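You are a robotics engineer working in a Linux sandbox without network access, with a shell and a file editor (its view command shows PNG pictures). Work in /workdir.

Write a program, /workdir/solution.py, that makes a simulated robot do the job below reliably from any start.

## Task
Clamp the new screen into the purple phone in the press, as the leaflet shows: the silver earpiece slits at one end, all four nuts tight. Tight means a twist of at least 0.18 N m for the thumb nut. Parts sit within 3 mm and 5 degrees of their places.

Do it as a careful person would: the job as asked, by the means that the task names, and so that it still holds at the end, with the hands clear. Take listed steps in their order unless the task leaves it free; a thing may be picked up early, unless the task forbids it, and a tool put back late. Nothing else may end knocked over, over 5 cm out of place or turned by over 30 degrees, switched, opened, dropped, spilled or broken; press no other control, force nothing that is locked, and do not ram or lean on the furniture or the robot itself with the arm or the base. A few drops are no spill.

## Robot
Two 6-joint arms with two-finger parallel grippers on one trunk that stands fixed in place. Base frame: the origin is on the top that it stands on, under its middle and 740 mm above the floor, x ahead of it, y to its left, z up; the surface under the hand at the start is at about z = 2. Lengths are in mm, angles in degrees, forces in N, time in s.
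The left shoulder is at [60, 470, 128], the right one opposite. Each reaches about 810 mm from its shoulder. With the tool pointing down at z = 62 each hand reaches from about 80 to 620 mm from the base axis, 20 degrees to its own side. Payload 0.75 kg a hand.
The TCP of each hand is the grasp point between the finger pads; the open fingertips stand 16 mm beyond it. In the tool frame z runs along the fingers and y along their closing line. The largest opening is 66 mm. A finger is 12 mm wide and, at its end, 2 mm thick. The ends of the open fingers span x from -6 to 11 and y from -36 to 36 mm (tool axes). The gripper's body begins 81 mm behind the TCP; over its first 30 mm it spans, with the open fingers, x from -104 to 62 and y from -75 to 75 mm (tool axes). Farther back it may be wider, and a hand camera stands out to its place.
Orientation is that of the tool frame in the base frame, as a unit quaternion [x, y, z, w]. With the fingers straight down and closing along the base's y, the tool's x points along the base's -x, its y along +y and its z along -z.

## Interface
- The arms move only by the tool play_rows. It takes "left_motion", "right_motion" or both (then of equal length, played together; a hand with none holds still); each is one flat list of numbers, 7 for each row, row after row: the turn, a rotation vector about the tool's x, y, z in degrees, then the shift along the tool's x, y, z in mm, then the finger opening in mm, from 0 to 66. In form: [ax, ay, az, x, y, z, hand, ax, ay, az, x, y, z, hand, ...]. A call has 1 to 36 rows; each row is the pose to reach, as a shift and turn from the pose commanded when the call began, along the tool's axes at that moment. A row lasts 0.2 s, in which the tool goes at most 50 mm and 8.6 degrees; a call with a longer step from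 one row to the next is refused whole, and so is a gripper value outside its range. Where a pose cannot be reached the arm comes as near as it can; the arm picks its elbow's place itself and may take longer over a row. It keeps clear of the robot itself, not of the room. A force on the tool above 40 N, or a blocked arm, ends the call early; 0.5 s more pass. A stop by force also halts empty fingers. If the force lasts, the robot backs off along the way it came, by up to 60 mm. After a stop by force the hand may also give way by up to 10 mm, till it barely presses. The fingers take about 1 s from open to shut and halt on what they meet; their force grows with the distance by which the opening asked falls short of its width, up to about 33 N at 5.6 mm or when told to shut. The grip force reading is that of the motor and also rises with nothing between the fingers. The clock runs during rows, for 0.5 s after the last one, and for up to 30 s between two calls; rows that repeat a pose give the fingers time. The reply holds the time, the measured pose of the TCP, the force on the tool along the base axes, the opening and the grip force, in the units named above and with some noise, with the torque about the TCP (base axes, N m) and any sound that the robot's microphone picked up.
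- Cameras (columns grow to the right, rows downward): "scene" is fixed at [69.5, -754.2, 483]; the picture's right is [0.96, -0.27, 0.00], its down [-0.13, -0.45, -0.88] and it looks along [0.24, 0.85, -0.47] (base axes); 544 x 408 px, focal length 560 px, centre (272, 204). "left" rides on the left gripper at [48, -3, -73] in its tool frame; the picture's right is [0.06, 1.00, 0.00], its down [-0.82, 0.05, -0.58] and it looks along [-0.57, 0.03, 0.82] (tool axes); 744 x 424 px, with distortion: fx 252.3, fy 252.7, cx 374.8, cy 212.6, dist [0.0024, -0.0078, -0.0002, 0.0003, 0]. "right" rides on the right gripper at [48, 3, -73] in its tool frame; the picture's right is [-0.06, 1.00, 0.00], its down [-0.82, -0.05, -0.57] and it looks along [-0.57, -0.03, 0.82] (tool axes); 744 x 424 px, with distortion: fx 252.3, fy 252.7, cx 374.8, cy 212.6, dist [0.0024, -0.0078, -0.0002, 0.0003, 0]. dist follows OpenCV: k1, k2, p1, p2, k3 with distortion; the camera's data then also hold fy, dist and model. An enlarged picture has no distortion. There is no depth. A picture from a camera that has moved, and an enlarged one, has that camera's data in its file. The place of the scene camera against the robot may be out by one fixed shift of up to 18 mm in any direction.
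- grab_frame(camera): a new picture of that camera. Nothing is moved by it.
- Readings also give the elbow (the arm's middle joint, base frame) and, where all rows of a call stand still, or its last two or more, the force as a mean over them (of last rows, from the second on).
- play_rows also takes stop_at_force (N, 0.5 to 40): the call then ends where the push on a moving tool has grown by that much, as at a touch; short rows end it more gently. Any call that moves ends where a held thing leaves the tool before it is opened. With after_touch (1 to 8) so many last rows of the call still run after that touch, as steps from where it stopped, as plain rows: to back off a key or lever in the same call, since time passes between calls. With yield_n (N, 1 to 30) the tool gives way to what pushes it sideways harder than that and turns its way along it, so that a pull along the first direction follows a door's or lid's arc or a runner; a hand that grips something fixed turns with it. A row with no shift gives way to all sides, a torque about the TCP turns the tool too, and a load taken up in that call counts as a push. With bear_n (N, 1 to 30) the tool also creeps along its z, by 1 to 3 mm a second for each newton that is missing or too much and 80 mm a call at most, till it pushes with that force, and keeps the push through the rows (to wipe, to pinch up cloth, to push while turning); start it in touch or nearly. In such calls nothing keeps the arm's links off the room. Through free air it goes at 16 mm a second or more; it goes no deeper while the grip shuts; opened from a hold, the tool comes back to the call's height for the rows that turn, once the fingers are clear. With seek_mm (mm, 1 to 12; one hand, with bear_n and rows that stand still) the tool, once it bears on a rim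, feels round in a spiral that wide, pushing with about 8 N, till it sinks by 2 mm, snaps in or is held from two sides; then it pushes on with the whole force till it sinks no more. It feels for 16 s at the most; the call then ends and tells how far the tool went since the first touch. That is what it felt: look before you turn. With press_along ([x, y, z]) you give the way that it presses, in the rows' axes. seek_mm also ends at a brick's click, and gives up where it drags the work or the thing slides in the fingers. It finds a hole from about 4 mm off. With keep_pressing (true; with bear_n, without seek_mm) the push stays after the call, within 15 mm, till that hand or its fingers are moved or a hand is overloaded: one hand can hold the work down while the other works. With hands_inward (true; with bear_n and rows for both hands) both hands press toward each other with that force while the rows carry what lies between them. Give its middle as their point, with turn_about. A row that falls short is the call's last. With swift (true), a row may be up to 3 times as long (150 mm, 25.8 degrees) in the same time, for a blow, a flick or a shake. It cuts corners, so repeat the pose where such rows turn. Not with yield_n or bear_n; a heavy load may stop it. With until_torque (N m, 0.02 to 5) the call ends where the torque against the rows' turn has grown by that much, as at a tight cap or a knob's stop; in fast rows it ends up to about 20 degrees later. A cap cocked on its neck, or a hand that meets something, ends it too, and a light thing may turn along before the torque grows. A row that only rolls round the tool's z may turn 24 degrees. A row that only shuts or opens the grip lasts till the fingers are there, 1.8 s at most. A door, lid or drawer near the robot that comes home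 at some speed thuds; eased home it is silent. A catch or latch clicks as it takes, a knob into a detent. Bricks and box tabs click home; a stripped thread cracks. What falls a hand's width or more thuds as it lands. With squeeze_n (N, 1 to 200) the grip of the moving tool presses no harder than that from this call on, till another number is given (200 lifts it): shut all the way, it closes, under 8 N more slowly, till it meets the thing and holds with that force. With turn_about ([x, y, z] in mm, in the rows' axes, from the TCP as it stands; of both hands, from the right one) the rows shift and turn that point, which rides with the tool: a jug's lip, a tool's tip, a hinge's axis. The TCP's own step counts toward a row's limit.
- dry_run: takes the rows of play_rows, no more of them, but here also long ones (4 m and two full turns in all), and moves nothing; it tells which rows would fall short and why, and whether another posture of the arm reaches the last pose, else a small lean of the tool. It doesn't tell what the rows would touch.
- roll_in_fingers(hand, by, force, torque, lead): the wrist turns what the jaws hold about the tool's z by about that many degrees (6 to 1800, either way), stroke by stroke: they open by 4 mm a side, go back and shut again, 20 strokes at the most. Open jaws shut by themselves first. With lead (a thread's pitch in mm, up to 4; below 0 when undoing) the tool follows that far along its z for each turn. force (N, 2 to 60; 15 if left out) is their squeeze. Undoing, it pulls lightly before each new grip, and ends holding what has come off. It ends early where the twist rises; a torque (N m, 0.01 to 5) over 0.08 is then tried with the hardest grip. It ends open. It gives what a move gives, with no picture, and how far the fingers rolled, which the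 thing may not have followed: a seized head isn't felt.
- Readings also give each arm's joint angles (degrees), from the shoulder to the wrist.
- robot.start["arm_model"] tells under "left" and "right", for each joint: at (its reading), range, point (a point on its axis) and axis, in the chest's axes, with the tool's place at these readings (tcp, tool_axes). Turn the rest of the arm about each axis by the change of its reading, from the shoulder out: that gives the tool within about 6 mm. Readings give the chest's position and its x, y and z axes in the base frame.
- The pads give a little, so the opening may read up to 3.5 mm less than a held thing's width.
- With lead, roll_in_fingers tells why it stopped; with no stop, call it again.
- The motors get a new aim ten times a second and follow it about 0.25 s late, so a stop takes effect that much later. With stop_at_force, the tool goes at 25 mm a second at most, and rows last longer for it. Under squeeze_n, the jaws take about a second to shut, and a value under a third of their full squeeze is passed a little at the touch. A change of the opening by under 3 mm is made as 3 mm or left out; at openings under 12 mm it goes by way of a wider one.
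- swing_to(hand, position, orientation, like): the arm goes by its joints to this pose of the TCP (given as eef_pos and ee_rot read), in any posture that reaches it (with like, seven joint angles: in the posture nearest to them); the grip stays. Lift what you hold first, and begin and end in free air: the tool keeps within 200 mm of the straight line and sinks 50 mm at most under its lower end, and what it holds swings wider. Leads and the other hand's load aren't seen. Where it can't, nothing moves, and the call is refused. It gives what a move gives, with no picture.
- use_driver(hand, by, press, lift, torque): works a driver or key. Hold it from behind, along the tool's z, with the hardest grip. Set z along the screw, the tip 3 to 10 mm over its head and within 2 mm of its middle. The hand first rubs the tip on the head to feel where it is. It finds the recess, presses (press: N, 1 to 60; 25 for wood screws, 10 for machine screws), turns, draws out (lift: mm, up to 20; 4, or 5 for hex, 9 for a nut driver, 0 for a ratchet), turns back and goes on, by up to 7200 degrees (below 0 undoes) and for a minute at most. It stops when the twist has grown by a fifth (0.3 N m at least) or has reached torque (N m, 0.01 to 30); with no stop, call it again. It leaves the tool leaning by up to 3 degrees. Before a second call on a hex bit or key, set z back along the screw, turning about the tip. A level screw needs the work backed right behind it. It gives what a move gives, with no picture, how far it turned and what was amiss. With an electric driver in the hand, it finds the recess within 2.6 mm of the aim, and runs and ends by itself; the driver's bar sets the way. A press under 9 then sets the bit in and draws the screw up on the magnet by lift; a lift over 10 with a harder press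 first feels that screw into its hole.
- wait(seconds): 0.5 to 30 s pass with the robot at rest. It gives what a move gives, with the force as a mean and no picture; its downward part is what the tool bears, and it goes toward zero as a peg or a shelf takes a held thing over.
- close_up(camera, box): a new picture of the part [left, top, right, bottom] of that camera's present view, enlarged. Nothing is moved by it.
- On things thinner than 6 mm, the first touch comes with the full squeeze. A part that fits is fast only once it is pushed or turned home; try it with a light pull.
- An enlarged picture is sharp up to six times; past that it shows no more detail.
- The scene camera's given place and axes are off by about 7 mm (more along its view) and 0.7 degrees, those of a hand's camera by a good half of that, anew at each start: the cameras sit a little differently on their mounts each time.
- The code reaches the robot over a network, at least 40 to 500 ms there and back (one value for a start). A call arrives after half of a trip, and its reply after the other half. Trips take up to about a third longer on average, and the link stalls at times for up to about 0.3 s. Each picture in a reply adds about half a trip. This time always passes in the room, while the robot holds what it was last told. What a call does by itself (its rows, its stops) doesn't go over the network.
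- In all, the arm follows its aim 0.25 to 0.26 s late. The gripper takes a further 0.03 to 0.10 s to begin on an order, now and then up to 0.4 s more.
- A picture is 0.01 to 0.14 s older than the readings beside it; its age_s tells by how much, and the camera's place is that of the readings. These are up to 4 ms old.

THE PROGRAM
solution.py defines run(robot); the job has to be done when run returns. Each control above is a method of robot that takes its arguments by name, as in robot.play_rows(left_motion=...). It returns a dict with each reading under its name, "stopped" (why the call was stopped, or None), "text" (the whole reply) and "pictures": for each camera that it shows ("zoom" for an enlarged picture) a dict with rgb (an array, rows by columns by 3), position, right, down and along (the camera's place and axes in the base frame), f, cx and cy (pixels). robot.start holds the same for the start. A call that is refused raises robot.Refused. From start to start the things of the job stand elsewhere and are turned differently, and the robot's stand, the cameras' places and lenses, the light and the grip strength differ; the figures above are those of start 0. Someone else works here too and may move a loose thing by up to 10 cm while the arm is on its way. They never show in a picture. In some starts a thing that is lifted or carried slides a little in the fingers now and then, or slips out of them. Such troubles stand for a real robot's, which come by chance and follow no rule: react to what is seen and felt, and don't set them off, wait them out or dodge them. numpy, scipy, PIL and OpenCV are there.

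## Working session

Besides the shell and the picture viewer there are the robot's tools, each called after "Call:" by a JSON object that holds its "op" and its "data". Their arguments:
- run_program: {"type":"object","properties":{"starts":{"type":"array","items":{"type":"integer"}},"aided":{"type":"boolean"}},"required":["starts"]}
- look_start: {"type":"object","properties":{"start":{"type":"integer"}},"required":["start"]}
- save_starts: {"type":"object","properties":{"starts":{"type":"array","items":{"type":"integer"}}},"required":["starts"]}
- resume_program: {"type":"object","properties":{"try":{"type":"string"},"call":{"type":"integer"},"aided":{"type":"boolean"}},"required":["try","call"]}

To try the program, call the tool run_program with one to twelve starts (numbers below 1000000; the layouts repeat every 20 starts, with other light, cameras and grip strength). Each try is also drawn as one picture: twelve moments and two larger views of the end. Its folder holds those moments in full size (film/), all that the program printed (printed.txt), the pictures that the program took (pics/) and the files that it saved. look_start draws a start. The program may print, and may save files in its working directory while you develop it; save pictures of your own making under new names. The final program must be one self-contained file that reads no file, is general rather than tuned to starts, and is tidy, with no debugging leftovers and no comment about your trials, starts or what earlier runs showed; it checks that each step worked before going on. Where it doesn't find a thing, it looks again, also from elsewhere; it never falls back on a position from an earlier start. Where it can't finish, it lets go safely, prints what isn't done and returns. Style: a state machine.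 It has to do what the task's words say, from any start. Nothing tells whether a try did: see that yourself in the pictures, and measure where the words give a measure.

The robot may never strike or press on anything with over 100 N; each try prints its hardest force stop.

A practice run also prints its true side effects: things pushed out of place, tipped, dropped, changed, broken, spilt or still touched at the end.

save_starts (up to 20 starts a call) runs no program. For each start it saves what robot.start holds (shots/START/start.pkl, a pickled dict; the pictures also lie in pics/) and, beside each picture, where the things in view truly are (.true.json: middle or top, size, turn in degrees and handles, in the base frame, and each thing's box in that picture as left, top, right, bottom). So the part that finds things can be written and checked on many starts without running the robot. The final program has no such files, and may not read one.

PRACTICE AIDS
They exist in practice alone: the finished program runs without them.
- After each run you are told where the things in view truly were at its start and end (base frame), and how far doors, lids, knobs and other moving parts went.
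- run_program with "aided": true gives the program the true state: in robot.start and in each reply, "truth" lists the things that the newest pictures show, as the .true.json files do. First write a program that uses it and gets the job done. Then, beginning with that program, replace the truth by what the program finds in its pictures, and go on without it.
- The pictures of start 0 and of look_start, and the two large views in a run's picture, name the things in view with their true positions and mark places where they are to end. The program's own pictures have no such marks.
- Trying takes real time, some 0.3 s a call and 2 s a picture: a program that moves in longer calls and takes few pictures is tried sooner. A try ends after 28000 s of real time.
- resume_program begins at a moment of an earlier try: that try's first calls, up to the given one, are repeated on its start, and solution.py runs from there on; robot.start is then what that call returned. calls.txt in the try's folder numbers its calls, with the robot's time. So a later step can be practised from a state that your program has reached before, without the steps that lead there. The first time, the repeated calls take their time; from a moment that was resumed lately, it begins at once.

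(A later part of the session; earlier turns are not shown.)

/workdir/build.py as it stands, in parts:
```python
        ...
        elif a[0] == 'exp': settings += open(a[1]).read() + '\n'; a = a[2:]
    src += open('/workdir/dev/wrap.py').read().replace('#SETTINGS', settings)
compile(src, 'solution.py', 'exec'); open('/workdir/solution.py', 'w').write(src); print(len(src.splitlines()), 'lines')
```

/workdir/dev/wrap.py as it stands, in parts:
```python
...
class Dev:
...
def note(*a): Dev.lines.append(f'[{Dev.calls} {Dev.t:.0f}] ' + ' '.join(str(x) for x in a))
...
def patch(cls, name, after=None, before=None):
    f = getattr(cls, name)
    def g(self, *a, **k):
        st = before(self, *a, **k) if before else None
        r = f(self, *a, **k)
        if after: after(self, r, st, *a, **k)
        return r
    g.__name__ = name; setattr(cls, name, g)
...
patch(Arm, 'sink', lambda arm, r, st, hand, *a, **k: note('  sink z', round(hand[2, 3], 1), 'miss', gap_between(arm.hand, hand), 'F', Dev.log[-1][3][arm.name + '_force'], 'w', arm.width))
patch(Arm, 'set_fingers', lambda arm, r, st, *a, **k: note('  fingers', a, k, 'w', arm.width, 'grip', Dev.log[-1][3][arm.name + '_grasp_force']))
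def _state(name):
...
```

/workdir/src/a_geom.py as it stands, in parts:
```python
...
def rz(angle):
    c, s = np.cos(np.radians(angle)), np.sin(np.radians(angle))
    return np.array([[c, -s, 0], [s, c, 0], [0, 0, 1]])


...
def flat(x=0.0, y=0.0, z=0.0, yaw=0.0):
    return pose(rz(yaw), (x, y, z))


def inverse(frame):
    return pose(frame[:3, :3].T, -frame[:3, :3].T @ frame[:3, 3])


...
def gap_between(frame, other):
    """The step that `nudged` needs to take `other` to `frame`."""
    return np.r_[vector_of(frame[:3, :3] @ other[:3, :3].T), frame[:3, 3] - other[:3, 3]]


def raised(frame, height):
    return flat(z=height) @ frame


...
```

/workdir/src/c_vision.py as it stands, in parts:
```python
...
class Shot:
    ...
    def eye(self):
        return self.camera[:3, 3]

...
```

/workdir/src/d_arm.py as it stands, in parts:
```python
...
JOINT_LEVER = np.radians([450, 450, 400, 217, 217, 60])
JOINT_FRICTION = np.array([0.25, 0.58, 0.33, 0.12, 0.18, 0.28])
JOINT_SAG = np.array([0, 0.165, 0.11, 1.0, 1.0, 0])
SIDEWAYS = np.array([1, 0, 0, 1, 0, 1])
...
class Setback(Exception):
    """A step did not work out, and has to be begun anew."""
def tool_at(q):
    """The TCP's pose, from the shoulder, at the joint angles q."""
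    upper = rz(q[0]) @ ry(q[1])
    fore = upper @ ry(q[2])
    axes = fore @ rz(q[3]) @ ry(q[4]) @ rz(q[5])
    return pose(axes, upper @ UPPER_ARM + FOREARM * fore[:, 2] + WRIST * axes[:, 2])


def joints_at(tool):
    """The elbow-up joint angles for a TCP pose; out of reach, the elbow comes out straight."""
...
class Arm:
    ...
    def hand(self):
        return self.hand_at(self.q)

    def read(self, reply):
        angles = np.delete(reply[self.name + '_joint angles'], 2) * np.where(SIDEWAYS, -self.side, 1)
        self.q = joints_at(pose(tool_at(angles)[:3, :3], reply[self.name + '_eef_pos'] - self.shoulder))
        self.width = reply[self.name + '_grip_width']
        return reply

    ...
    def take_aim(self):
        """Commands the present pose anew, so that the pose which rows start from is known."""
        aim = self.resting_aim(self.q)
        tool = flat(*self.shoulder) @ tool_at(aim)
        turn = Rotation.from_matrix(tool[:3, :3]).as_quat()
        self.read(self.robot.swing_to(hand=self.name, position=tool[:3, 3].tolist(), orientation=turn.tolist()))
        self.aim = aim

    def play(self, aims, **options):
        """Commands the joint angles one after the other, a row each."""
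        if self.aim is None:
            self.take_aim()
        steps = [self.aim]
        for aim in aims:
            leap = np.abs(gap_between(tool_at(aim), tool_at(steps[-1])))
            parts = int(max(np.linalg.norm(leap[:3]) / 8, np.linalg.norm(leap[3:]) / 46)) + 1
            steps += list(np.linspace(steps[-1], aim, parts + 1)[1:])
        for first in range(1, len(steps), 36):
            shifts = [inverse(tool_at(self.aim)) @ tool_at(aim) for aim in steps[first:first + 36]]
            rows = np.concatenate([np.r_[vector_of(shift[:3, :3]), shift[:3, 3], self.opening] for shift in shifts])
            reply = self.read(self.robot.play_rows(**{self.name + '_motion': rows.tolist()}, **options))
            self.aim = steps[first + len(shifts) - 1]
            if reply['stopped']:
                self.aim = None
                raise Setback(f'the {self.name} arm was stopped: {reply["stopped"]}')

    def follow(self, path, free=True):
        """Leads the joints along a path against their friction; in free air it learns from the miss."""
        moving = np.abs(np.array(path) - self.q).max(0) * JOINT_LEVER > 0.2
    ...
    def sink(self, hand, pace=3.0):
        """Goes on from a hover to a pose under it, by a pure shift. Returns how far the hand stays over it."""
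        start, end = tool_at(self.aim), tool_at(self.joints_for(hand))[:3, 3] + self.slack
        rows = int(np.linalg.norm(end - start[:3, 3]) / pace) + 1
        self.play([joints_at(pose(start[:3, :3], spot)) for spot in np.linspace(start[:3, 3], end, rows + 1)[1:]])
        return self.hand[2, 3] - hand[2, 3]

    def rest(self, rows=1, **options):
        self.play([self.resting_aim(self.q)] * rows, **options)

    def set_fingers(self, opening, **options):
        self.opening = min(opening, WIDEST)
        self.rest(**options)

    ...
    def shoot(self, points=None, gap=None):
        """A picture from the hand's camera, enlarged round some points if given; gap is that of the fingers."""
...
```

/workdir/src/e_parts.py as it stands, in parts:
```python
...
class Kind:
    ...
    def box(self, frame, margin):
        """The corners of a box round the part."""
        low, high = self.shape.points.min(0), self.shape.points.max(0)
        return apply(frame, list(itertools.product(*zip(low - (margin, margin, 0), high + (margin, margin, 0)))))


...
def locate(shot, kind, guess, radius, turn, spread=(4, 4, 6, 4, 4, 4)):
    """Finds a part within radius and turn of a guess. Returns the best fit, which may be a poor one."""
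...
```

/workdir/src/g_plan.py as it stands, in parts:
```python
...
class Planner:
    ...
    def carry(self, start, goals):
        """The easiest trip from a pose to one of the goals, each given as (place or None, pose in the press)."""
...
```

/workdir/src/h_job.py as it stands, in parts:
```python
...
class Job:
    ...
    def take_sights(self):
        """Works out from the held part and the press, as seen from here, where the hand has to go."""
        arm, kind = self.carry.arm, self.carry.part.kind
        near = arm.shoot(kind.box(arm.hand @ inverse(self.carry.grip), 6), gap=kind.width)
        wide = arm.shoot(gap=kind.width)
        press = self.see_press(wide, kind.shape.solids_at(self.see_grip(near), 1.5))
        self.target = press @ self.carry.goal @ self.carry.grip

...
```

```bash
cd /workdir/runs; awk -F'[][ ]' '$2>=147 && $2<=203' 018_start9/notes.txt | grep -v "STATE\|move" | cut -c1-150; awk -F'[][ ]' '$2>=149 && $2<=192' 018_start16/notes.txt | grep "sink\|press \|hover" | cut -c1-120; cd ../dev; python3 v.py 018_start9 139 140
```

```text
[149 289]   locate corner stop q0.97 n74 [287.14 -41.77  47.09] gap [ 0.1  -0.24 -0.06  0.04  0.05  0.09] tilt 0.5
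[149 289]   press q0.87 n145 [ 0.22 -0.1   0.04  0.19  0.3   0.35] sd [0.1  0.12 0.08 0.09 0.09 0.14]
[151 294]   hover 2 miss [ 0.28 -0.16 -0.05  0.13  0.9   0.11] trim [-0.02  0.1   0.02  0.03 -0.01 -0.09] F [0.4, 0.4, 1.7]
[153 294]   locate corner stop q0.95 n72 [287.33 -42.02  29.74] gap [ 0.37  0.16 -0.01 -0.03  0.01 -0.03] tilt 0.9
[153 294]   press q0.92 n138 [ 0.17 -0.08  0.02  0.18  0.23  0.78] sd [0.08 0.1  0.08 0.08 0.09 0.1 ]
[158 305]   hover 5 miss [-0.25 -0.1   0.3   0.18  0.18  0.11] trim [ 0.09  0.06 -0.28 -0.15  0.25  0.02] F [1.3, -4.1, 1.1]
[159 307]   sink z 19.2 miss [-0.52 -0.22  0.31  0.34 -0.41  9.  ] F [0.7, -4.0, 12.1] w 26.2
[160 308]   sink z 15.7 miss [-0.62 -0.26  0.31  0.25 -0.34 12.3 ] F [0.4, -1.0, 14.9] w 26.2
[160 308] PRINT Setback in insert: the corner stop does not go in
[163 311]   locate corner stop q0.96 n74 [287.08 -41.9   48.44] gap [-0.13 -0.16  0.05  0.04  0.03  0.08] tilt 0.5
[163 311]   press q0.86 n140 [ 0.16 -0.11  0.02  0.35  0.18  0.22] sd [0.1  0.12 0.08 0.09 0.09 0.13]
[164 314]   hover 1 miss [-0.04  0.02 -0.14  0.37  0.36  1.23] trim [ 0.04  0.18 -0.33 -0.12  0.16 -0.14] F [-1.5, 2.3, 1.5]
[166 314]   locate corner stop q0.93 n71 [287.71 -42.72  30.8 ] gap [ 0.3   0.11 -0.05 -0.03  0.01 -0.01] tilt 0.4
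[166 314]   press q0.92 n137 [ 0.1  -0.07 -0.    0.24  0.16  0.57] sd [0.08 0.1  0.08 0.08 0.09 0.11]
[168 319]   hover 2 miss [ 0.01  0.06 -0.05  0.3  -0.1   0.03] trim [ 0.06 -0.09 -0.32 -0.06  0.22  0.13] F [1.5, -4.6, 2.1]
[169 321]   sink z 19.0 miss [-0.32 -0.19 -0.06  0.79 -0.6   9.41] F [2.3, -4.6, 11.4] w 26.2
[170 322]   sink z 15.5 miss [-0.59 -0.31 -0.05  0.64 -0.59 12.7 ] F [0.9, -2.2, 15.1] w 26.2
[170 322] PRINT Setback in insert: the corner stop does not go in
[173 324]   locate corner stop q0.93 n71 [287.36 -42.73  46.53] gap [ 0.33 -0.22 -0.01  0.03  0.1   0.11] tilt 0.4
[173 324]   press q0.87 n143 [ 0.22 -0.05  0.02  0.19  0.17  0.36] sd [0.1  0.12 0.08 0.09 0.09 0.14]
[175 329]   hover 2 miss [-0.04 -0.08 -0.06  0.02 -0.32  1.08] trim [ 0.02  0.18 -0.13 -0.05  0.2   0.04] F [0.1, -0.6, 2.4]
[177 329]   locate corner stop q0.92 n71 [287.2  -43.38  30.67] gap [ 0.31  0.34  0.11 -0.03  0.02 -0.04] tilt 0.5
[177 329]   press q0.90 n134 [ 0.19 -0.08 -0.03  0.31 -0.06  0.76] sd [0.08 0.1  0.08 0.08 0.09 0.11]
[182 340]   hover 5 miss [-0.17 -0.13 -0.11 -0.    0.28 -1.61] trim [ 0.04 -0.07 -0.17 -0.05  0.17  0.03] F [-0.1, -3.7, 1.6]
[183 342]   sink z 19.0 miss [-0.26 -0.17 -0.2   0.32 -0.05  8.69] F [1.4, -4.9, 12.2] w 26.2
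[184 343]   sink z 15.5 miss [-0.44 -0.25 -0.2   0.25 -0.11 11.99] F [0.0, -1.6, 13.6] w 26.2
[184 343] PRINT Setback in insert: the corner stop does not go in
[187 346]   locate corner stop q0.97 n74 [287.47 -43.34  46.14] gap [ 0.38 -0.38 -0.12  0.04  0.1   0.13] tilt 0.7
[187 346]   press q0.83 n130 [ 0.07 -0.14 -0.06  0.52 -0.35  0.19] sd [0.1  0.12 0.08 0.09 0.09 0.14]
[190 352]   hover 3 miss [ 0.23  0.04 -0.23 -0.89 -0.34 -0.29] trim [ 0.05  0.06  0.13  0.05 -0.06  0.06] F [0.0, -2.1, 2.3]
[192 352]   locate corner stop q0.96 n73 [286.5  -44.01  29.38] gap [ 0.3   0.2   0.04 -0.04  0.01 -0.02] tilt 0.6
[192 352]   press q0.91 n139 [ 0.17 -0.05 -0.05  0.17 -0.15  0.73] sd [0.08 0.1  0.07 0.08 0.08 0.1 ]
[198 365]   hover 6 miss [-0.16  0.01  0.03 -0.62 -0.15  0.34] trim [ 0.05  0.1  -0.36 -0.01  0.37  0.02] F [0.3, -3.4, 1.7]
[199 367]   sink z 18.8 miss [-0.18 -0.22  0.13  0.49  0.43  2.53] F [0.3, -1.7, 3.7] w 26.2
[200 369]   fingers (35,) {} w 35.1 grip 0.1
[203 371]   locate corner stop q0.99 n94 [287.17 -42.78  17.84] gap [ 0.35  0.42 -0.08 -0.33  0.03 -0.76] tilt 0.4
[203 371]   press q0.87 n143 [ 0.24 -0.06  0.05  0.01  0.36  0.19] sd [0.1  0.11 0.07 0.08 0.09 0.13]
[203 371] PRINT corner stop is in [ 0.11  0.21 -0.06  0.1   0.08 -0.1 ]
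[151 276]   press q0.85 n142 [ 0.1  -0.07  0.04  0.15  0.09 -0.3 ] sd [0.1  0.13 0.08 0.08 0.1  0.14]
[154 282]   hover 3 miss [-0.23 -0.1   0.12 -0.44 -0.38  3.29] trim [-0.09  0.02 -0.17  0.09  0.11 -0.24] F [1.2, -2.3, 
[156 282]   press q0.92 n125 [-0.11 -0.08  0.02  0.28  0.1   0.4 ] sd [0.09 0.11 0.08 0.07 0.09 0.11]
[160 291]   hover 4 miss [-0.03 -0.02 -0.15  0.5   0.03  0.2 ] trim [-0.03  0.19 -0.38  0.03  0.44 -0.22] F [1.6, -3.5, 
[161 293]   sink z 20.1 miss [-0.72 -0.42  0.05  1.19 -0.84  9.1 ] F [2.7, -3.7, 13.0] w 26.0
[162 294]   sink z 16.6 miss [-0.72 -0.42  0.06  1.09 -0.74 12.4 ] F [-3.3, 6.8, 10.3] w 26.0
[165 296]   press q0.95 n136 [-0.2  -0.15  0.03  0.86 -0.95 -0.9 ] sd [0.11 0.13 0.08 0.08 0.09 0.14]
[167 301]   hover 2 miss [ 0.03 -0.12  0.12 -0.32 -0.29 -0.88] trim [-0.1   0.32 -0.27  0.18  0.37 -0.17] F [0.5, -2.4, 
[169 301]   press q0.97 n120 [-0.04 -0.13  0.01  0.39  0.14 -0.04] sd [0.08 0.11 0.07 0.07 0.08 0.12]
[175 313]   hover 6 miss [-0.34 -0.03 -0.13  1.3  -1.    1.82] trim [-0.09 -0.08 -0.07  0.17  0.17 -0.43] F [2.0, -3.3, 
[176 316]   sink z 19.5 miss [-0.67 -0.24  0.    0.86 -0.37  9.08] F [-2.8, 4.7, 10.9] w 26.0
[177 317]   sink z 16.0 miss [-0.63 -0.33 -0.02  0.88 -0.37 12.5 ] F [-0.8, 0.5, 13.0] w 26.0
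[180 319]   press q0.95 n141 [ 0.08  0.06 -0.02  0.35  0.31 -0.23] sd [0.09 0.12 0.08 0.07 0.09 0.13]
[181 322]   hover 1 miss [-0.25 -0.13  0.21  0.51  0.5   1.76] trim [-0.14  0.23 -0.49  0.18  0.49 -0.35] F [1.5, -1.6, 
[183 322]   press q0.97 n129 [-0.   -0.04  0.09  0.36  0.08  0.47] sd [0.08 0.1  0.07 0.07 0.08 0.11]
[187 330]   hover 4 miss [ 0.11  0.14 -0.03 -0.07  0.58  0.85] trim [-0.05 -0.01 -0.08  0.12  0.11 -0.29] F [-0.9, 0.7, 
[188 332]   sink z 19.8 miss [-0.06  0.21  0.07  0.22  0.02  1.84] F [0.1, 0.1, 3.0] w 26.0
[192 336]   press q0.94 n141 [-0.18 -0.07  0.05  0.7  -0.3  -1.34] sd [0.1  0.12 0.08 0.07 0.09 0.13]
```

View /workdir/tmp/a.png

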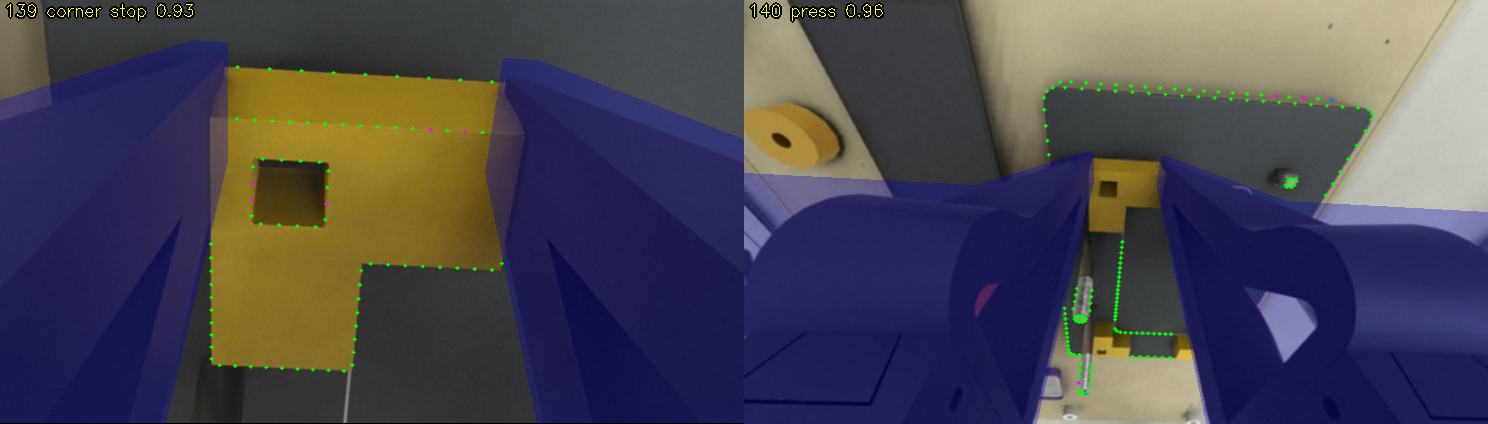

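```bash
cd /workdir && python3 - <<'EOF'
p='src/d_arm.py'; s=open(p).read()
s=s.replace("JOINT_FRICTION = np.array([0.25, 0.58, 0.33, 0.12, 0.18, 0.28])","JOINT_FRICTION = np.array([0.25, 0.66, 0.42, 0.12, 0.22, 0.28])")
s=s.replace("JOINT_SAG = np.array([0, 0.165, 0.11, 1.0, 1.0, 0])","JOINT_SAG = np.array([0, 0.17, 0.16, 1.0, 1.0, 0])")
s=s.replace('''                raise Setback(f'the {self.name} arm was stopped: {reply["stopped"]}')
''','''                raise Setback(f'the {self.name} arm was stopped: {reply["stopped"]}')
            if 'out of reach' in reply['text']:
                self.take_aim()
''')
s=s.replace('''    def rest(self, rows=1, **options):''','''    def wiggle(self, radial, tangential):
        """Circles the command level round its place, so that a part which bears on an edge slides off it."""
        start = tool_at(self.aim)
        angles = np.radians(np.arange(180, 541, 45))
        circle = np.c_[radial * np.cos(angles), tangential * np.sin(angles), 0 * angles] @ rz(self.q[0]).T
        self.play([joints_at(flat(*step) @ start) for step in (*circle, np.zeros(3))])

    def rest(self, rows=1, **options):''')
open(p,'w').write(s)
s=open('dev/wrap.py').read()
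s=s.replace("patch(Arm, 'set_fingers'","patch(Arm, 'wiggle', lambda arm, r, st, *a, **k: note('  wiggle', a, 'moved', gap_between(arm.hand, st), 'F', Dev.log[-1][3][arm.name + '_force']), lambda arm, *a, **k: arm.hand)\npatch(Arm, 'set_fingers'")
open('dev/wrap.py','w').write(s)
EOF
cat > exp/push.py <<'EOF'
def EXPERIMENT(job):
    arm, kind = job.carry.arm, job.carry.part.kind
    t = raised(job.target, kind.entry - 5)
    lag = arm.sink(t, pace=2)
    for r in (1.5, 2.5, 4):
        if arm.hand[2, 3] - t[2, 3] > 1.5: arm.wiggle(r, 1.3 * r)
    arm.sink(raised(job.target, -1.5))
EOF
grep -n "STATE insert" runs/018_start16/notes.txt | awk '{print $1}' | tr '\n' ' '; python3 build.py resume 018_start9 144 insert resume 018_start9 168 insert resume 018_start16 146 insert resume 018_start16 175 insert resume 018_start16 411 insert exp exp/push.py
```

```text
98:[96 127:[120 156:[146 169:[160 182:[175 195:[187 224:[215 253:[240 282:[262 312:[289 341:[316 370:[341 400:[364 429:[386 459:[411 472:[425 501:[449 531:[472 /workdir/runs/018_start9 (144, 'insert')
/workdir/runs/018_start9 (168, 'insert')
/workdir/runs/018_start16 (146, 'insert')
/workdir/runs/018_start16 (175, 'insert')
/workdir/runs/018_start16 (411, 'insert')
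1435 lines
```

Call:
{"op": "resume_program", "data": {"try": "018_start9", "call": 144}}

```text
start 9: the program ran to its end; ended at 290 s after 3 calls; force stops 0; side effects: sp stop3 is still touched; picture: runs/019_start9/film.png
truly, at the start (base frame, mm): corner stop middle [229.0, 214.0, 8.0], turned -9.0 degrees; corner stop middle [169.0, 230.0, 8.0], turned -170.0 degrees; corner stop middle [380.0, 309.0, 8.0], turned -59.0 degrees; corner stop middle [265.0, 278.0, 8.0], turned -111.0 degrees; base pad middle [370.0, 102.0, 12.0], turned -90.0 degrees; glued phone body middle [391.0, 220.0, 6.0], turned 1.0 degrees; new screen middle [369.0, -42.0, 10.0], turned -89.0 degrees; top pad middle [380.0, -205.0, 6.0], turned -94.0 degrees; pressure plate middle [155.0, -197.0, 19.0], turned -15.0 degrees; nylon spacer middle [323.0, 295.0, 7.0], turned 53.0 degrees; nylon spacer middle [169.0, 304.0, 7.0], turned -55.0 degrees; nylon spacer middle [432.0, 102.0, 7.0], turned -118.0 degrees; nylon spacer middle [428.0, 140.0, 7.0], turned 8.0 degrees; thumb nut middle [436.0, 16.0, 9.0], turned -97.0 degrees; thumb nut middle [427.0, -42.0, 9.0], turned -93.0 degrees; thumb nut middle [437.0, -93.0, 9.0], turned -95.0 degrees
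truly, at the end (base frame, mm): corner stop middle [281.0, 94.0, 24.0], turned 0.0 degrees; corner stop middle [219.0, 94.0, 24.0], turned 90.0 degrees; corner stop middle [380.0, 309.0, 8.0], turned -59.0 degrees; corner stop middle [282.0, -34.0, 24.0], turned -90.0 degrees; base pad middle [370.0, 102.0, 12.0], turned -90.0 degrees; glued phone body middle [391.0, 220.0, 6.0], turned 1.0 degrees; new screen middle [369.0, -42.0, 10.0], turned -89.0 degrees; top pad middle [380.0, -205.0, 6.0], turned -94.0 degrees; pressure plate middle [155.0, -197.0, 19.0], turned -15.0 degrees; nylon spacer middle [323.0, 295.0, 7.0], turned 53.0 degrees; nylon spacer middle [169.0, 304.0, 7.0], turned -55.0 degrees; nylon spacer middle [432.0, 102.0, 7.0], turned -118.0 degrees; nylon spacer middle [428.0, 140.0, 7.0], turned 8.0 degrees; thumb nut middle [436.0, 16.0, 9.0], turned -97.0 degrees; thumb nut middle [427.0, -42.0, 9.0], turned -93.0 degrees; thumb nut middle [437.0, -93.0, 9.0], turned -95.0 degrees
calls 147 sim 290 real 11 cpu 1
```

Call:
{"op": "resume_program", "data": {"try": "018_start16", "call": 146}}

```text
start 16: the program ran to its end; ended at 273 s after 2 calls; force stops 0; side effects: sp stop0 is still touched; picture: runs/020_start16/film.png
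truly, at the start (base frame, mm): corner stop middle [454.0, 323.0, 8.0], turned 110.0 degrees; corner stop middle [279.0, 294.0, 8.0], turned -171.0 degrees; corner stop middle [234.0, 216.0, 8.0], turned 15.0 degrees; corner stop middle [514.0, 308.0, 8.0], turned 88.0 degrees; base pad middle [426.0, 113.0, 12.0], turned -90.0 degrees; glued phone body middle [440.0, 248.0, 6.0], turned 0.0 degrees; new screen middle [415.0, -37.0, 10.0], turned -89.0 degrees; top pad middle [402.0, -259.0, 6.0], turned -169.0 degrees; pressure plate middle [233.0, -187.0, 20.0], turned -37.0 degrees; nylon spacer middle [208.0, 265.0, 6.0], turned 100.0 degrees; nylon spacer middle [306.0, 206.0, 7.0], turned -142.0 degrees; nylon spacer middle [333.0, 307.0, 7.0], turned 92.0 degrees; nylon spacer middle [510.0, 135.0, 7.0], turned -65.0 degrees; thumb nut middle [488.0, 48.0, 9.0], turned -108.0 degrees; thumb nut middle [486.0, -26.0, 9.0], turned -95.0 degrees; thumb nut middle [405.0, -150.0, 9.0], turned -89.0 degrees
truly, at the end (base frame, mm): corner stop middle [332.0, -35.0, 25.0], turned -90.0 degrees; corner stop middle [269.0, 95.0, 24.0], turned 90.0 degrees; corner stop middle [331.0, 94.0, 24.0], turned 0.0 degrees; corner stop middle [514.0, 308.0, 8.0], turned 88.0 degrees; base pad middle [426.0, 113.0, 12.0], turned -90.0 degrees; glued phone body middle [440.0, 248.0, 6.0], turned 0.0 degrees; new screen middle [415.0, -37.0, 10.0], turned -89.0 degrees; top pad middle [402.0, -259.0, 6.0], turned -169.0 degrees; pressure plate middle [233.0, -187.0, 20.0], turned -37.0 degrees; nylon spacer middle [208.0, 265.0, 6.0], turned 100.0 degrees; nylon spacer middle [306.0, 206.0, 7.0], turned -142.0 degrees; nylon spacer middle [333.0, 307.0, 7.0], turned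 92.0 degrees; nylon spacer middle [510.0, 135.0, 7.0], turned -65.0 degrees; thumb nut middle [488.0, 48.0, 9.0], turned -108.0 degrees; thumb nut middle [486.0, -26.0, 9.0], turned -95.0 degrees; thumb nut middle [405.0, -150.0, 9.0], turned -89.0 degrees
calls 148 sim 273 real 6 cpu 1
```

Call:
{"op": "resume_program", "data": {"try": "018_start16", "call": 175}}

```text
start 16: the program ran to its end; ended at 319 s after 3 calls; force stops 0; side effects: sp stop0 is still touched; picture: runs/021_start16/film.png
truly, at the start (base frame, mm): corner stop middle [454.0, 323.0, 8.0], turned 110.0 degrees; corner stop middle [279.0, 294.0, 8.0], turned -171.0 degrees; corner stop middle [234.0, 216.0, 8.0], turned 15.0 degrees; corner stop middle [514.0, 308.0, 8.0], turned 88.0 degrees; base pad middle [426.0, 113.0, 12.0], turned -90.0 degrees; glued phone body middle [440.0, 248.0, 6.0], turned 0.0 degrees; new screen middle [415.0, -37.0, 10.0], turned -89.0 degrees; top pad middle [402.0, -259.0, 6.0], turned -169.0 degrees; pressure plate middle [233.0, -187.0, 20.0], turned -37.0 degrees; nylon spacer middle [208.0, 265.0, 6.0], turned 100.0 degrees; nylon spacer middle [306.0, 206.0, 7.0], turned -142.0 degrees; nylon spacer middle [333.0, 307.0, 7.0], turned 92.0 degrees; nylon spacer middle [510.0, 135.0, 7.0], turned -65.0 degrees; thumb nut middle [488.0, 48.0, 9.0], turned -108.0 degrees; thumb nut middle [486.0, -26.0, 9.0], turned -95.0 degrees; thumb nut middle [405.0, -150.0, 9.0], turned -89.0 degrees
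truly, at the end (base frame, mm): corner stop middle [331.0, -35.0, 24.0], turned -90.0 degrees; corner stop middle [269.0, 95.0, 24.0], turned 90.0 degrees; corner stop middle [331.0, 94.0, 24.0], turned 0.0 degrees; corner stop middle [514.0, 308.0, 8.0], turned 88.0 degrees; base pad middle [426.0, 113.0, 12.0], turned -90.0 degrees; glued phone body middle [440.0, 248.0, 6.0], turned 0.0 degrees; new screen middle [415.0, -37.0, 10.0], turned -89.0 degrees; top pad middle [402.0, -259.0, 6.0], turned -169.0 degrees; pressure plate middle [233.0, -187.0, 20.0], turned -37.0 degrees; nylon spacer middle [208.0, 265.0, 6.0], turned 100.0 degrees; nylon spacer middle [306.0, 206.0, 7.0], turned -142.0 degrees; nylon spacer middle [333.0, 307.0, 7.0], turned 92.0 degrees; nylon spacer middle [510.0, 135.0, 7.0], turned -65.0 degrees; thumb nut middle [488.0, 48.0, 9.0], turned -108.0 degrees; thumb nut middle [486.0, -26.0, 9.0], turned -95.0 degrees; thumb nut middle [405.0, -150.0, 9.0], turned -89.0 degrees
calls 178 sim 319 real 13 cpu 0
```

```bash
cd /workdir/runs; for d in 019* 020* 021*; do echo $d; cut -c1-170 $d/notes.txt; done
```

```text
019_start9
[145 286]   sink z 25.0 miss [-0.07 -0.06  0.04  0.39  0.11  3.04] F [0.0, -1.2, 3.7] w 26.2
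[146 288]   wiggle (1.5, 1.9500000000000002) moved [ 0.37  0.16 -0.1  -0.83  0.8  -7.3 ] F [0.1, 0.4, -0.2]
[147 290]   sink z 19.5 miss [ 0.2   0.06 -0.06 -0.03  0.58  0.55] F [1.9, -5.0, 5.4] w 26.2
020_start16
[147 272]   sink z 25.8 miss [-0.13 -0.12  0.06  0.07  0.11  0.44] F [3.1, -3.7, 2.7] w 26.0
[148 273]   sink z 20.3 miss [-0.3  -0.22  0.06  0.24  0.12  2.06] F [1.1, -2.6, 3.3] w 26.0
021_start16
[176 315]   sink z 25.0 miss [-0.59 -0.19 -0.    0.65 -0.34  3.57] F [4.5, -6.0, 5.8] w 26.0
[177 318]   wiggle (1.5, 1.9500000000000002) moved [ 0.75  0.12 -0.06 -1.06  1.05 -6.73] F [-1.4, 3.3, -1.3]
[178 319]   sink z 19.5 miss [-0.09 -0.22 -0.05 -0.1  -0.08  1.98] F [2.2, -2.4, 3.3] w 26.0
```

```bash
cd /workdir && tail -n 12 runs/018_start9/notes.txt | cut -c1-170; cat > exp/nut.py <<'EOF'
def short(r): return ' / '.join(l for l in r['text'].split('\n') if not l.startswith(('left_', 'right_', 'chest', 'left joints', 'right joints')))
def EXPERIMENT(job):
    arm, kind = job.carry.arm, job.carry.part.kind
    note('grip', inverse(job.carry.grip)[:3, 3], 'target z', job.target[2, 3], 'q', arm.q)
    for d in (0, -2, -4):
        arm.sink(raised(job.target, kind.entry + d), pace=2)
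    job.take_sights()
    for k in range(3):
        r = arm.read(job.robot.roll_in_fingers(hand=arm.name, by=720, force=15, torque=0.25, lead=1.0))
        note('ROLL', short(r), 'miss', gap_between(arm.hand, job.target), 'q', arm.q, 'w', arm.width, 'F', r[arm.name + '_force'])
        nut = job.bench.press @ job.carry.goal
        shot = arm.shoot(kind.box(raised(nut, 4), 12)); fit = locate(shot, kind, raised(nut, 5), 4, 15, (2, 2, 6, 2, 2, 4))
        note('NUT', gap_between(fit.frame, nut))
EOF
python3 build.py resume 018_start9 461 insert resume 018_start4 442 insert resume 018_start16 472 insert exp exp/nut.py
```

```text
[451 816]   fingers (0,) {'squeeze_n': 20} w 24.0 grip 13.4
[452 818]   move r 4 to [425.8 -44.4  25.4] dq [ 0.  -0.9 -2.2 -0.   3.1  0. ] miss [-0.09  0.21  0.   -0.08 -0.1  -1.82] F [5.9, 6.5, -0.7] w 23.5
[452 818] STATE bring
[453 822]   move r 15 to [203.3  -5.1  87.7] dq [ 23.6 -21.3  26.3   0.1  -5.7  35.2] miss [-0.09  0.1   0.24  0.05 -0.78  1.56] F [-1.8, -4.0, -2.1] w 23.5
[453 822] STATE align
[455 822]   locate thumb nut q0.98 n80 [203.96  -4.6   82.82] gap [ 0.21 -0.46  1.86  0.66  0.49 -0.39] tilt 0.4
[455 822]   press q0.97 n65 [ 0.04 -0.   -0.01 -0.04  0.05  0.  ] sd [0.18 0.33 0.13 0.17 0.15 0.39]
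[457 827]   hover 2 miss [-0.23  0.02  0.14 -0.18 -0.34 -1.16] trim [-0.03  0.19 -0.18 -0.04  0.16  0.09] F [-0.1, 0.4, 2.9]
[459 827]   locate thumb nut q0.99 n81 [203.09  -4.47  68.94] gap [ 0.27  0.05  0.73  0.05  0.17 -0.03] tilt 0.1
[459 827]   press q0.93 n63 [ 0.06 -0.06 -0.07 -0.13  0.01  0.46] sd [0.17 0.32 0.14 0.17 0.16 0.37]
[461 832]   hover 2 miss [-0.16 -0.04 -0.23 -0.26  0.17 -0.34] trim [-0.08  0.05 -0.27 -0.02  0.23  0.06] F [0.2, 1.8, 1.3]
[461 832] STATE insert
/workdir/runs/018_start9 (461, 'insert')
/workdir/runs/018_start4 (442, 'insert')
/workdir/runs/018_start16 (472, 'insert')
1439 lines
```

Call:
{"op": "resume_program", "data": {"try": "018_start9", "call": 461}}

```text
start 9: the program ran to its end; ended at 1004 s after 11 calls; force stops 0; side effects: sp plate is still touched; picture: runs/022_start9/film.png
truly, at the start (base frame, mm): corner stop middle [229.0, 214.0, 8.0], turned -9.0 degrees; corner stop middle [169.0, 230.0, 8.0], turned -170.0 degrees; corner stop middle [380.0, 309.0, 8.0], turned -59.0 degrees; corner stop middle [265.0, 278.0, 8.0], turned -111.0 degrees; base pad middle [370.0, 102.0, 12.0], turned -90.0 degrees; glued phone body middle [391.0, 220.0, 6.0], turned 1.0 degrees; new screen middle [369.0, -42.0, 10.0], turned -89.0 degrees; top pad middle [380.0, -205.0, 6.0], turned -94.0 degrees; pressure plate middle [155.0, -197.0, 19.0], turned -15.0 degrees; nylon spacer middle [323.0, 295.0, 7.0], turned 53.0 degrees; nylon spacer middle [169.0, 304.0, 7.0], turned -55.0 degrees; nylon spacer middle [432.0, 102.0, 7.0], turned -118.0 degrees; nylon spacer middle [428.0, 140.0, 7.0], turned 8.0 degrees; thumb nut middle [436.0, 16.0, 9.0], turned -97.0 degrees; thumb nut middle [427.0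, -42.0, 9.0], turned -93.0 degrees; thumb nut middle [437.0, -93.0, 9.0], turned -95.0 degrees
truly, at the end (base frame, mm): corner stop middle [282.0, 94.0, 24.0], turned 0.0 degrees; corner stop middle [219.0, 94.0, 24.0], turned 90.0 degrees; corner stop middle [219.0, -34.0, 24.0], turned -180.0 degrees; corner stop middle [282.0, -34.0, 24.0], turned -90.0 degrees; base pad middle [251.0, 30.0, 20.0], turned -90.0 degrees; glued phone body middle [251.0, 30.0, 27.0], turned -90.0 degrees; new screen middle [251.0, 30.0, 30.0], turned -90.0 degrees; top pad middle [251.0, 25.0, 35.0], turned -90.0 degrees; pressure plate middle [251.0, 30.0, 56.0], turned -90.0 degrees; nylon spacer middle [205.0, 62.0, 54.0], turned 47.0 degrees; nylon spacer middle [297.0, -2.0, 54.0], turned 142.0 degrees; nylon spacer middle [205.0, -2.0, 54.0], turned 48.0 degrees; thumb nut middle [436.0, 16.0, 9.0], turned -97.0 degrees; thumb nut middle [204.0, -2.0, 72.0], turned 117.0 degrees; thumb nut middle [437.0, -93.0, 9.0], turned -95.0 degrees; thumb nut middle [456.0, -237.0, 9.0], turned 144.0 degrees
calls 472 sim 1003 real 388 cpu 1
```

```bash
cd /workdir/runs; for d in 022*; do echo $d; grep -v ODD $d/notes.txt | cut -c1-520; done
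```

```text
022_start9
[461 0] grip [-0.92 -0.27  4.91] target z 65.0951449271822 q [71.77 28.88 74.68  3.7  77.15 15.57]
[462 833]   sink z 72.9 miss [ 0.03 -0.1  -0.22 -0.17  0.43  1.06] F [0.4, 1.3, 2.9] w 23.5
[463 834]   sink z 70.9 miss [-0.06 -0.07 -0.24 -0.09  0.21  1.16] F [0.4, -0.7, 1.7] w 23.5
[464 836]   sink z 68.9 miss [-0.06 -0.07 -0.33  0.2  -0.19  0.86] F [-1.0, -1.3, 3.5] w 23.5
[466 836]   locate thumb nut q0.99 n81 [203.22  -4.52  64.76] gap [ 0.09  0.02  0.5  -0.04 -0.04 -0.12] tilt 0.1
[466 836]   press q0.91 n64 [ 0.12 -0.03 -0.08 -0.03 -0.13  0.08] sd [0.17 0.33 0.13 0.16 0.16 0.39]
[467 866] ROLL t: 866.2 / fingers rolled: 143.0 / strokes: 5 / stopped: the arm has no room for the strokes miss [  -4.32   -1.67 -159.91    0.58   -0.96    6.41] q [ 71.19  29.72  74.05   4.8   77.63 175.  ] w 25.1 F [0.7, 3.6, 1.7]
[468 866]   locate thumb nut q0.99 n84 [203.53  -4.41  64.61] gap [-0.19  0.15 12.31  0.26 -0.1  -0.19] tilt 0.2
[468 866] NUT [-0.19  0.15 12.31  0.26 -0.1   4.81]
[469 932] ROLL t: 931.5 / fingers rolled: 3.0 / strokes: 3 miss [  -5.71   -2.54 -160.34   -0.51   -0.83  -11.45] q [ 71.05  31.42  74.74   5.4   76.25 175.15] w 65.9 F [-0.6, -3.0, 1.0]
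[470 932]   locate thumb nut q1.00 n113 [203.74  -4.48  64.58] gap [ 0.06  0.07 12.1   0.47 -0.17 -0.22] tilt 0.1
[470 932] NUT [ 0.06  0.07 12.1   0.47 -0.17  4.78]
[471 1003] ROLL t: 1003.2 / fingers rolled: 3.0 / strokes: 3 miss [  -7.66   -2.82 -159.65  -13.31    3.75  -13.69] q [ 72.13  32.31  73.72   6.6   77.16 175.34] w 65.1 F [-3.6, -0.6, 4.9]
[472 1003]   locate thumb nut q0.98 n106 [203.16  -4.21  64.6 ] gap [ 0.03  0.1  11.65 -0.11  0.1  -0.2 ] tilt 0.1
[472 1003] NUT [ 0.03  0.1  11.65 -0.11  0.1   4.8 ]
```

```bash
cd /workdir && python3 - <<'EOF'
p='src/d_arm.py'; s=open(p).read()
s=s.replace('''    def rest(self, rows=1, **options):''','''    def roll(self, by, pace=22.0, **options):
        """Turns the wrist alone, pace degrees a row. Returns why it was stopped, or None."""
        if self.aim is None:
            self.take_aim()
        turns = np.linspace(0, by, int(abs(by) / pace) + 2)[1:]
        rows = [value for turn in turns for value in (0, 0, turn, 0, 0, 0, self.opening)]
        reply = self.read(self.robot.play_rows(**{self.name + '_motion': rows}, **options))
        self.aim = None if reply['stopped'] else self.aim + by * np.eye(6)[5]
        return reply['stopped']

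    def rest(self, rows=1, **options):''')
open(p,'w').write(s)
s=open('dev/wrap.py').read()
s=s.replace("patch(Arm, 'set_fingers'","patch(Arm, 'roll', lambda arm, r, st, *a, **k: note('  roll', np.round(a), k, 'q5', st[5].round(), arm.q[5].round(1), 'lag', None if arm.aim is None else (arm.aim - arm.q)[5].round(2), 'at', arm.hand[:3, 3].round(1), 'T', Dev.log[-1][3][arm.name + '_wrist_torque'], 'F', Dev.log[-1][3][arm.name + '_force'], 'w', arm.width, r or ''), lambda arm, *a, **k: arm.q)\npatch(Arm, 'set_fingers'")
open('dev/wrap.py','w').write(s)
EOF
cat > exp/nut.py <<'EOF'
def EXPERIMENT(job):
    arm, kind = job.carry.arm, job.carry.part.kind
    def allow(): return next(r for c, n, k, r in Dev.log[::-1] if 't' in r)[arm.name + " joints allow a turn about the tool's z of"]
    def look():
        nut = job.bench.press @ job.carry.goal
        shot = arm.shoot(kind.box(raised(nut, 3), 8)); fit = locate(shot, kind, raised(nut, 3), 3, 15, (2, 2, 6, 2, 2, 4))
        note('NUT', gap_between(fit.frame, nut))
    for d in (-4, -6):
        arm.sink(raised(job.target, kind.entry + d), pace=2)
    note('allow', allow())
    arm.roll(allow()[0] - 20, until_torque=0.15)
    for k in range(8):
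        arm.set_fingers(34); look(); note('allow', allow())
        arm.roll(max(allow()[1] + 15, -300))
        arm.set_fingers(0, squeeze_n=20); note('allow', allow())
        if arm.roll(min(allow()[0] - 15, 300), until_torque=0.1): break
    arm.set_fingers(34); look()
    arm.roll(max(allow()[1] + 15, -300)); arm.set_fingers(0, squeeze_n=200)
    for k in range(12):
        arm.roll(10, pace=10)
        if abs(Dev.log[-1][3][arm.name + '_wrist_torque'][2]) > 0.45: break
    arm.set_fingers(34); look()
EOF
python3 build.py resume 018_start9 461 insert exp exp/nut.py
```

```text
/workdir/runs/018_start9 (461, 'insert')
1457 lines
```

Call:
{"op": "resume_program", "data": {"try": "018_start9", "call": 461}}

```text
start 9: the program ran to its end; ended at 945 s after 57 calls; force stops 0; side effects: none; picture: runs/023_start9/film.png
truly, at the start (base frame, mm): corner stop middle [229.0, 214.0, 8.0], turned -9.0 degrees; corner stop middle [169.0, 230.0, 8.0], turned -170.0 degrees; corner stop middle [380.0, 309.0, 8.0], turned -59.0 degrees; corner stop middle [265.0, 278.0, 8.0], turned -111.0 degrees; base pad middle [370.0, 102.0, 12.0], turned -90.0 degrees; glued phone body middle [391.0, 220.0, 6.0], turned 1.0 degrees; new screen middle [369.0, -42.0, 10.0], turned -89.0 degrees; top pad middle [380.0, -205.0, 6.0], turned -94.0 degrees; pressure plate middle [155.0, -197.0, 19.0], turned -15.0 degrees; nylon spacer middle [323.0, 295.0, 7.0], turned 53.0 degrees; nylon spacer middle [169.0, 304.0, 7.0], turned -55.0 degrees; nylon spacer middle [432.0, 102.0, 7.0], turned -118.0 degrees; nylon spacer middle [428.0, 140.0, 7.0], turned 8.0 degrees; thumb nut middle [436.0, 16.0, 9.0], turned -97.0 degrees; thumb nut middle [427.0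, -42.0, 9.0], turned -93.0 degrees; thumb nut middle [437.0, -93.0, 9.0], turned -95.0 degrees
truly, at the end (base frame, mm): corner stop middle [281.0, 94.0, 24.0], turned 0.0 degrees; corner stop middle [219.0, 94.0, 24.0], turned 90.0 degrees; corner stop middle [219.0, -34.0, 24.0], turned -180.0 degrees; corner stop middle [282.0, -34.0, 24.0], turned -90.0 degrees; glued phone body middle [251.0, 30.0, 27.0], turned -90.0 degrees; top pad middle [250.0, 25.0, 35.0], turned -90.0 degrees; pressure plate middle [251.0, 30.0, 57.0], turned -90.0 degrees; nylon spacer middle [204.0, 62.0, 54.0], turned 47.0 degrees; nylon spacer middle [296.0, -2.0, 54.0], turned 141.0 degrees; nylon spacer middle [205.0, -2.0, 54.0], turned 47.0 degrees; thumb nut middle [436.0, 16.0, 9.0], turned -97.0 degrees; thumb nut middle [204.0, -2.0, 67.0], turned 126.0 degrees; thumb nut middle [437.0, -93.0, 9.0], turned -95.0 degrees; thumb nut middle [456.0, -237.0, 9.0], turned 144.0 degrees; press base middle [250.0, 30.0, 35.0], turned -90.0 degrees; leaflet middle [583.0, 31.0, 133.0], turned -90.0 degrees
calls 518 sim 944 real 270 cpu 1
```

```bash
cd /workdir/runs; for d in 023*; do echo $d; grep -v "locate" $d/notes.txt | cut -c1-260; done
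```

```text
023_start9
[462 834]   sink z 68.9 miss [-0.06 -0.07 -0.33  0.1  -0.28  0.66] F [-0.7, -0.7, 4.2] w 23.5
[463 835]   sink z 66.9 miss [-0.06 -0.07 -0.33  0.1  -0.28  2.66] F [-0.6, 2.6, 8.7] w 23.5
[463 835] allow [160.0, -190.0]
[464 838]   roll [140.] {'until_torque': 0.15} q5 16.0 154.5 lag 0.9 at [203.6  -3.8  69.4] T [0.01, -0.09, 0.07] F [0.8, 1.2, 0.2] w 23.5 
[465 840]   fingers (34,) {} w 34.3 grip 0.1
[466 840] NUT [-0.03  0.18 12.52  0.33 -0.11  4.8 ]
[466 840] allow [20.0, -330.0]
[467 844]   roll [-300] {} q5 155.0 -145.0 lag -0.47 at [202.8  -2.2  69.8] T [-0.09, 0.04, -0.09] F [1.1, 6.7, -0.8] w 34.3 
[468 846]   fingers (0,) {'squeeze_n': 20} w 24.0 grip 18.0
[468 846] allow [320.0, -30.0]
[469 850]   roll [300] {'until_torque': 0.1} q5 -145.0 154.3 lag 0.88 at [203.6  -4.4  69.6] T [-0.08, 0.04, 0.11] F [0.4, -0.4, -0.4] w 23.5 
[470 852]   fingers (34,) {} w 34.3 grip 0.1
[471 852] NUT [-0.17  0.14  1.89  0.17 -0.02  4.16]
[471 852] allow [20.0, -330.0]
[472 856]   roll [-300] {} q5 154.0 -144.8 lag -0.83 at [202.6  -4.2  70.4] T [-0.03, 0.05, -0.11] F [0.2, 2.3, -1.7] w 34.3 
[473 857]   fingers (0,) {'squeeze_n': 20} w 25.1 grip 17.9
[473 857] allow [320.0, -30.0]
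[474 860]   roll [300] {'until_torque': 0.1} q5 -145.0 154.3 lag 0.97 at [203.6  -4.5  70.1] T [-0.06, 0.03, 0.12] F [1.5, 1.3, 0.7] w 25.1 
[475 862]   fingers (34,) {} w 34.0 grip 0.0
[476 862] NUT [ 0.01  0.18  1.44  0.15 -0.13  3.26]
[476 862] allow [20.0, -330.0]
[477 866]   roll [-300] {} q5 155.0 -144.7 lag -0.91 at [202.8  -4.   71.1] T [0.07, 0.02, -0.07] F [1.2, 1.8, -2.9] w 34.0 
[478 868]   fingers (0,) {'squeeze_n': 20} w 24.0 grip 18.1
[478 868] allow [320.0, -30.0]
[479 872]   roll [300] {'until_torque': 0.1} q5 -145.0 154.5 lag 0.93 at [203.4  -3.   70.9] T [-0.06, -0.01, 0.12] F [1.7, 1.6, -0.1] w 23.2 
[480 874]   fingers (34,) {} w 34.3 grip 0.0
[481 874] NUT [ -0.14   0.14 -15.4    0.33  -0.15   2.39]
[481 874] allow [20.0, -330.0]
[482 878]   roll [-300] {} q5 155.0 -144.8 lag -0.62 at [203.1  -1.6  71.9] T [-0.07, 0.01, -0.06] F [3.2, 6.7, -0.3] w 34.3 
[483 880]   fingers (0,) {'squeeze_n': 20} w 24.0 grip 19.1
[483 880] allow [320.0, -30.0]
[484 886]   roll [300] {'until_torque': 0.1} q5 -145.0 154.7 lag 0.65 at [203.2  -2.7  71. ] T [-0.06, -0.04, 0.15] F [-0.7, -1.8, -0.5] w 23.5 
[485 888]   fingers (34,) {} w 33.5 grip 0.0
[486 888] NUT [-0.04  0.16  5.87  0.28  0.05  1.65]
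[486 888] allow [20.0, -330.0]
[487 892]   roll [-300] {} q5 155.0 -144.4 lag -0.8 at [202.1  -2.6  71.8] T [0.01, 0.06, -0.07] F [1.3, 0.8, -1.4] w 33.5 
[488 894]   fingers (0,) {'squeeze_n': 20} w 25.1 grip 18.8
[488 894] allow [320.0, -30.0]
[489 900]   roll [300] {'until_torque': 0.1} q5 -145.0 154.9 lag 0.77 at [203.5  -3.5  71.1] T [-0.05, -0.03, 0.13] F [0.2, -1.1, 0.2] w 24.8 
[490 901]   fingers (34,) {} w 34.0 grip 0.0
[491 901] NUT [-0.05  0.16  6.54  0.26  0.14  0.76]
[491 901] allow [20.0, -330.0]
[492 906]   roll [-300] {} q5 155.0 -144.4 lag -0.62 at [202.9  -2.2  71.9] T [-0.09, -0.01, -0.05] F [1.7, 5.7, -0.6] w 34.0 
[493 906]   fingers (0,) {'squeeze_n': 20} w 23.5 grip 17.3
[493 906] allow [320.0, -30.0]
[494 912]   roll [300] {'until_torque': 0.1} q5 -145.0 154.7 lag 0.98 at [203.3  -2.7  71.2] T [0.0, -0.09, 0.12] F [-0.5, -2.9, -1.2] w 23.2 
[495 913]   fingers (34,) {} w 34.3 grip 0.1
[496 913] NUT [ -0.05   0.11 -14.12   0.18   0.04  -0.15]
[496 913] allow [20.0, -330.0]
[497 918]   roll [-300] {} q5 155.0 -144.8 lag -0.41 at [202.4  -2.   71.5] T [-0.06, -0.02, -0.06] F [0.4, 1.2, -0.5] w 34.3 
[498 919]   fingers (0,) {'squeeze_n': 20} w 24.3 grip 15.5
[498 919] allow [320.0, -30.0]
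[499 921] ODD play_rows {'stopped': 'stopped in row 3 (right hand): the held thing left the tool; the commanded pose is now the measured one', 'stopped in row 3 (right hand)': 'the held thing left the tool; the commanded pose is now the measured one'}
[499 921]   roll [300] {'until_torque': 0.1} q5 -145.0 -86.3 lag None at [218.   -6.5  71.9] T [-0.07, 0.06, 0.01] F [1.3, 2.8, 0.7] w 0.0 stopped in row 3 (right hand): the held thing left the tool; the commanded pose is now the measured one
[501 924]   fingers (34,) {} w 34.0 grip 0.1
[502 924] NUT [ 0.15  0.03 -3.85  0.05 -0.51 -0.07]
[503 926]   roll [-65.] {} q5 -86.0 -150.5 lag -0.77 at [219.2  -6.9  73.2] T [0.08, 0.06, -0.1] F [-0.4, 0.9, -1.1] w 34.0 
[504 927]   fingers (0,) {'squeeze_n': 200} w 0.0 grip 25.8
[505 928]   roll [10] {'pace': 10} q5 -151.0 -140.9 lag 0.56 at [218.8  -6.4  73.6] T [0.04, -0.08, 0.07] F [-0.2, -1.2, -1.5] w 0.0 
[506 930]   roll [10] {'pace': 10} q5 -141.0 -130.8 lag 0.42 at [218.9  -5.9  73.8] T [-0.03, 0.04, 0.12] F [1.6, 3.2, -0.5] w 0.0 
[507 931]   roll [10] {'pace': 10} q5 -131.0 -120.9 lag 0.54 at [218.6  -6.   74. ] T [0.08, -0.02, 0.05] F [-0.2, -0.3, -2.0] w 0.0 
[508 932]   roll [10] {'pace': 10} q5 -121.0 -110.9 lag 0.55 at [218.6  -5.9  74.2] T [0.03, -0.09, 0.1] F [-0.6, -1.3, -1.4] w 0.0 
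[509 934]   roll [10] {'pace': 10} q5 -111.0 -100.7 lag 0.33 at [219.   -6.1  74.4] T [-0.05, 0.05, 0.11] F [1.4, 3.7, -1.3] w 0.0 
[510 935]   roll [10] {'pace': 10} q5 -101.0 -91.0 lag 0.66 at [219.2  -5.   74.5] T [-0.11, -0.03, 0.07] F [1.8, 2.2, -0.1] w 0.0 
[511 936]   roll [10] {'pace': 10} q5 -91.0 -81.0 lag 0.66 at [218.6  -5.3  74.6] T [0.06, -0.06, 0.12] F [-0.5, -1.4, -1.3] w 0.0 
[512 937]   roll [10] {'pace': 10} q5 -81.0 -70.9 lag 0.55 at [218.7  -5.8  74.5] T [0.04, 0.0, 0.06] F [-0.7, 0.3, -1.3] w 0.0 
[513 939]   roll [10] {'pace': 10} q5 -71.0 -61.1 lag 0.69 at [219.1  -4.6  75.1] T [-0.05, -0.01, 0.07] F [1.4, 4.8, 0.3] w 0.0 
[514 940]   roll [10] {'pace': 10} q5 -61.0 -51.1 lag 0.77 at [219.3  -5.   75.1] T [0.03, -0.06, 0.1] F [-0.7, -0.3, -1.2] w 0.0 
[515 941]   roll [10] {'pace': 10} q5 -51.0 -40.9 lag 0.54 at [218.8  -5.5  75. ] T [0.04, -0.07, 0.14] F [-0.5, -1.1, -1.4] w 0.0 
[516 943]   roll [10] {'pace': 10} q5 -41.0 -31.0 lag 0.64 at [219.   -5.2  75.1] T [-0.07, -0.03, 0.13] F [0.5, 0.1, -0.7] w 0.0 
[517 944]   fingers (34,) {} w 34.0 grip 0.1
[518 944] NUT [ 0.18  0.08 -8.94 -0.25 -0.16 -0.37]
```

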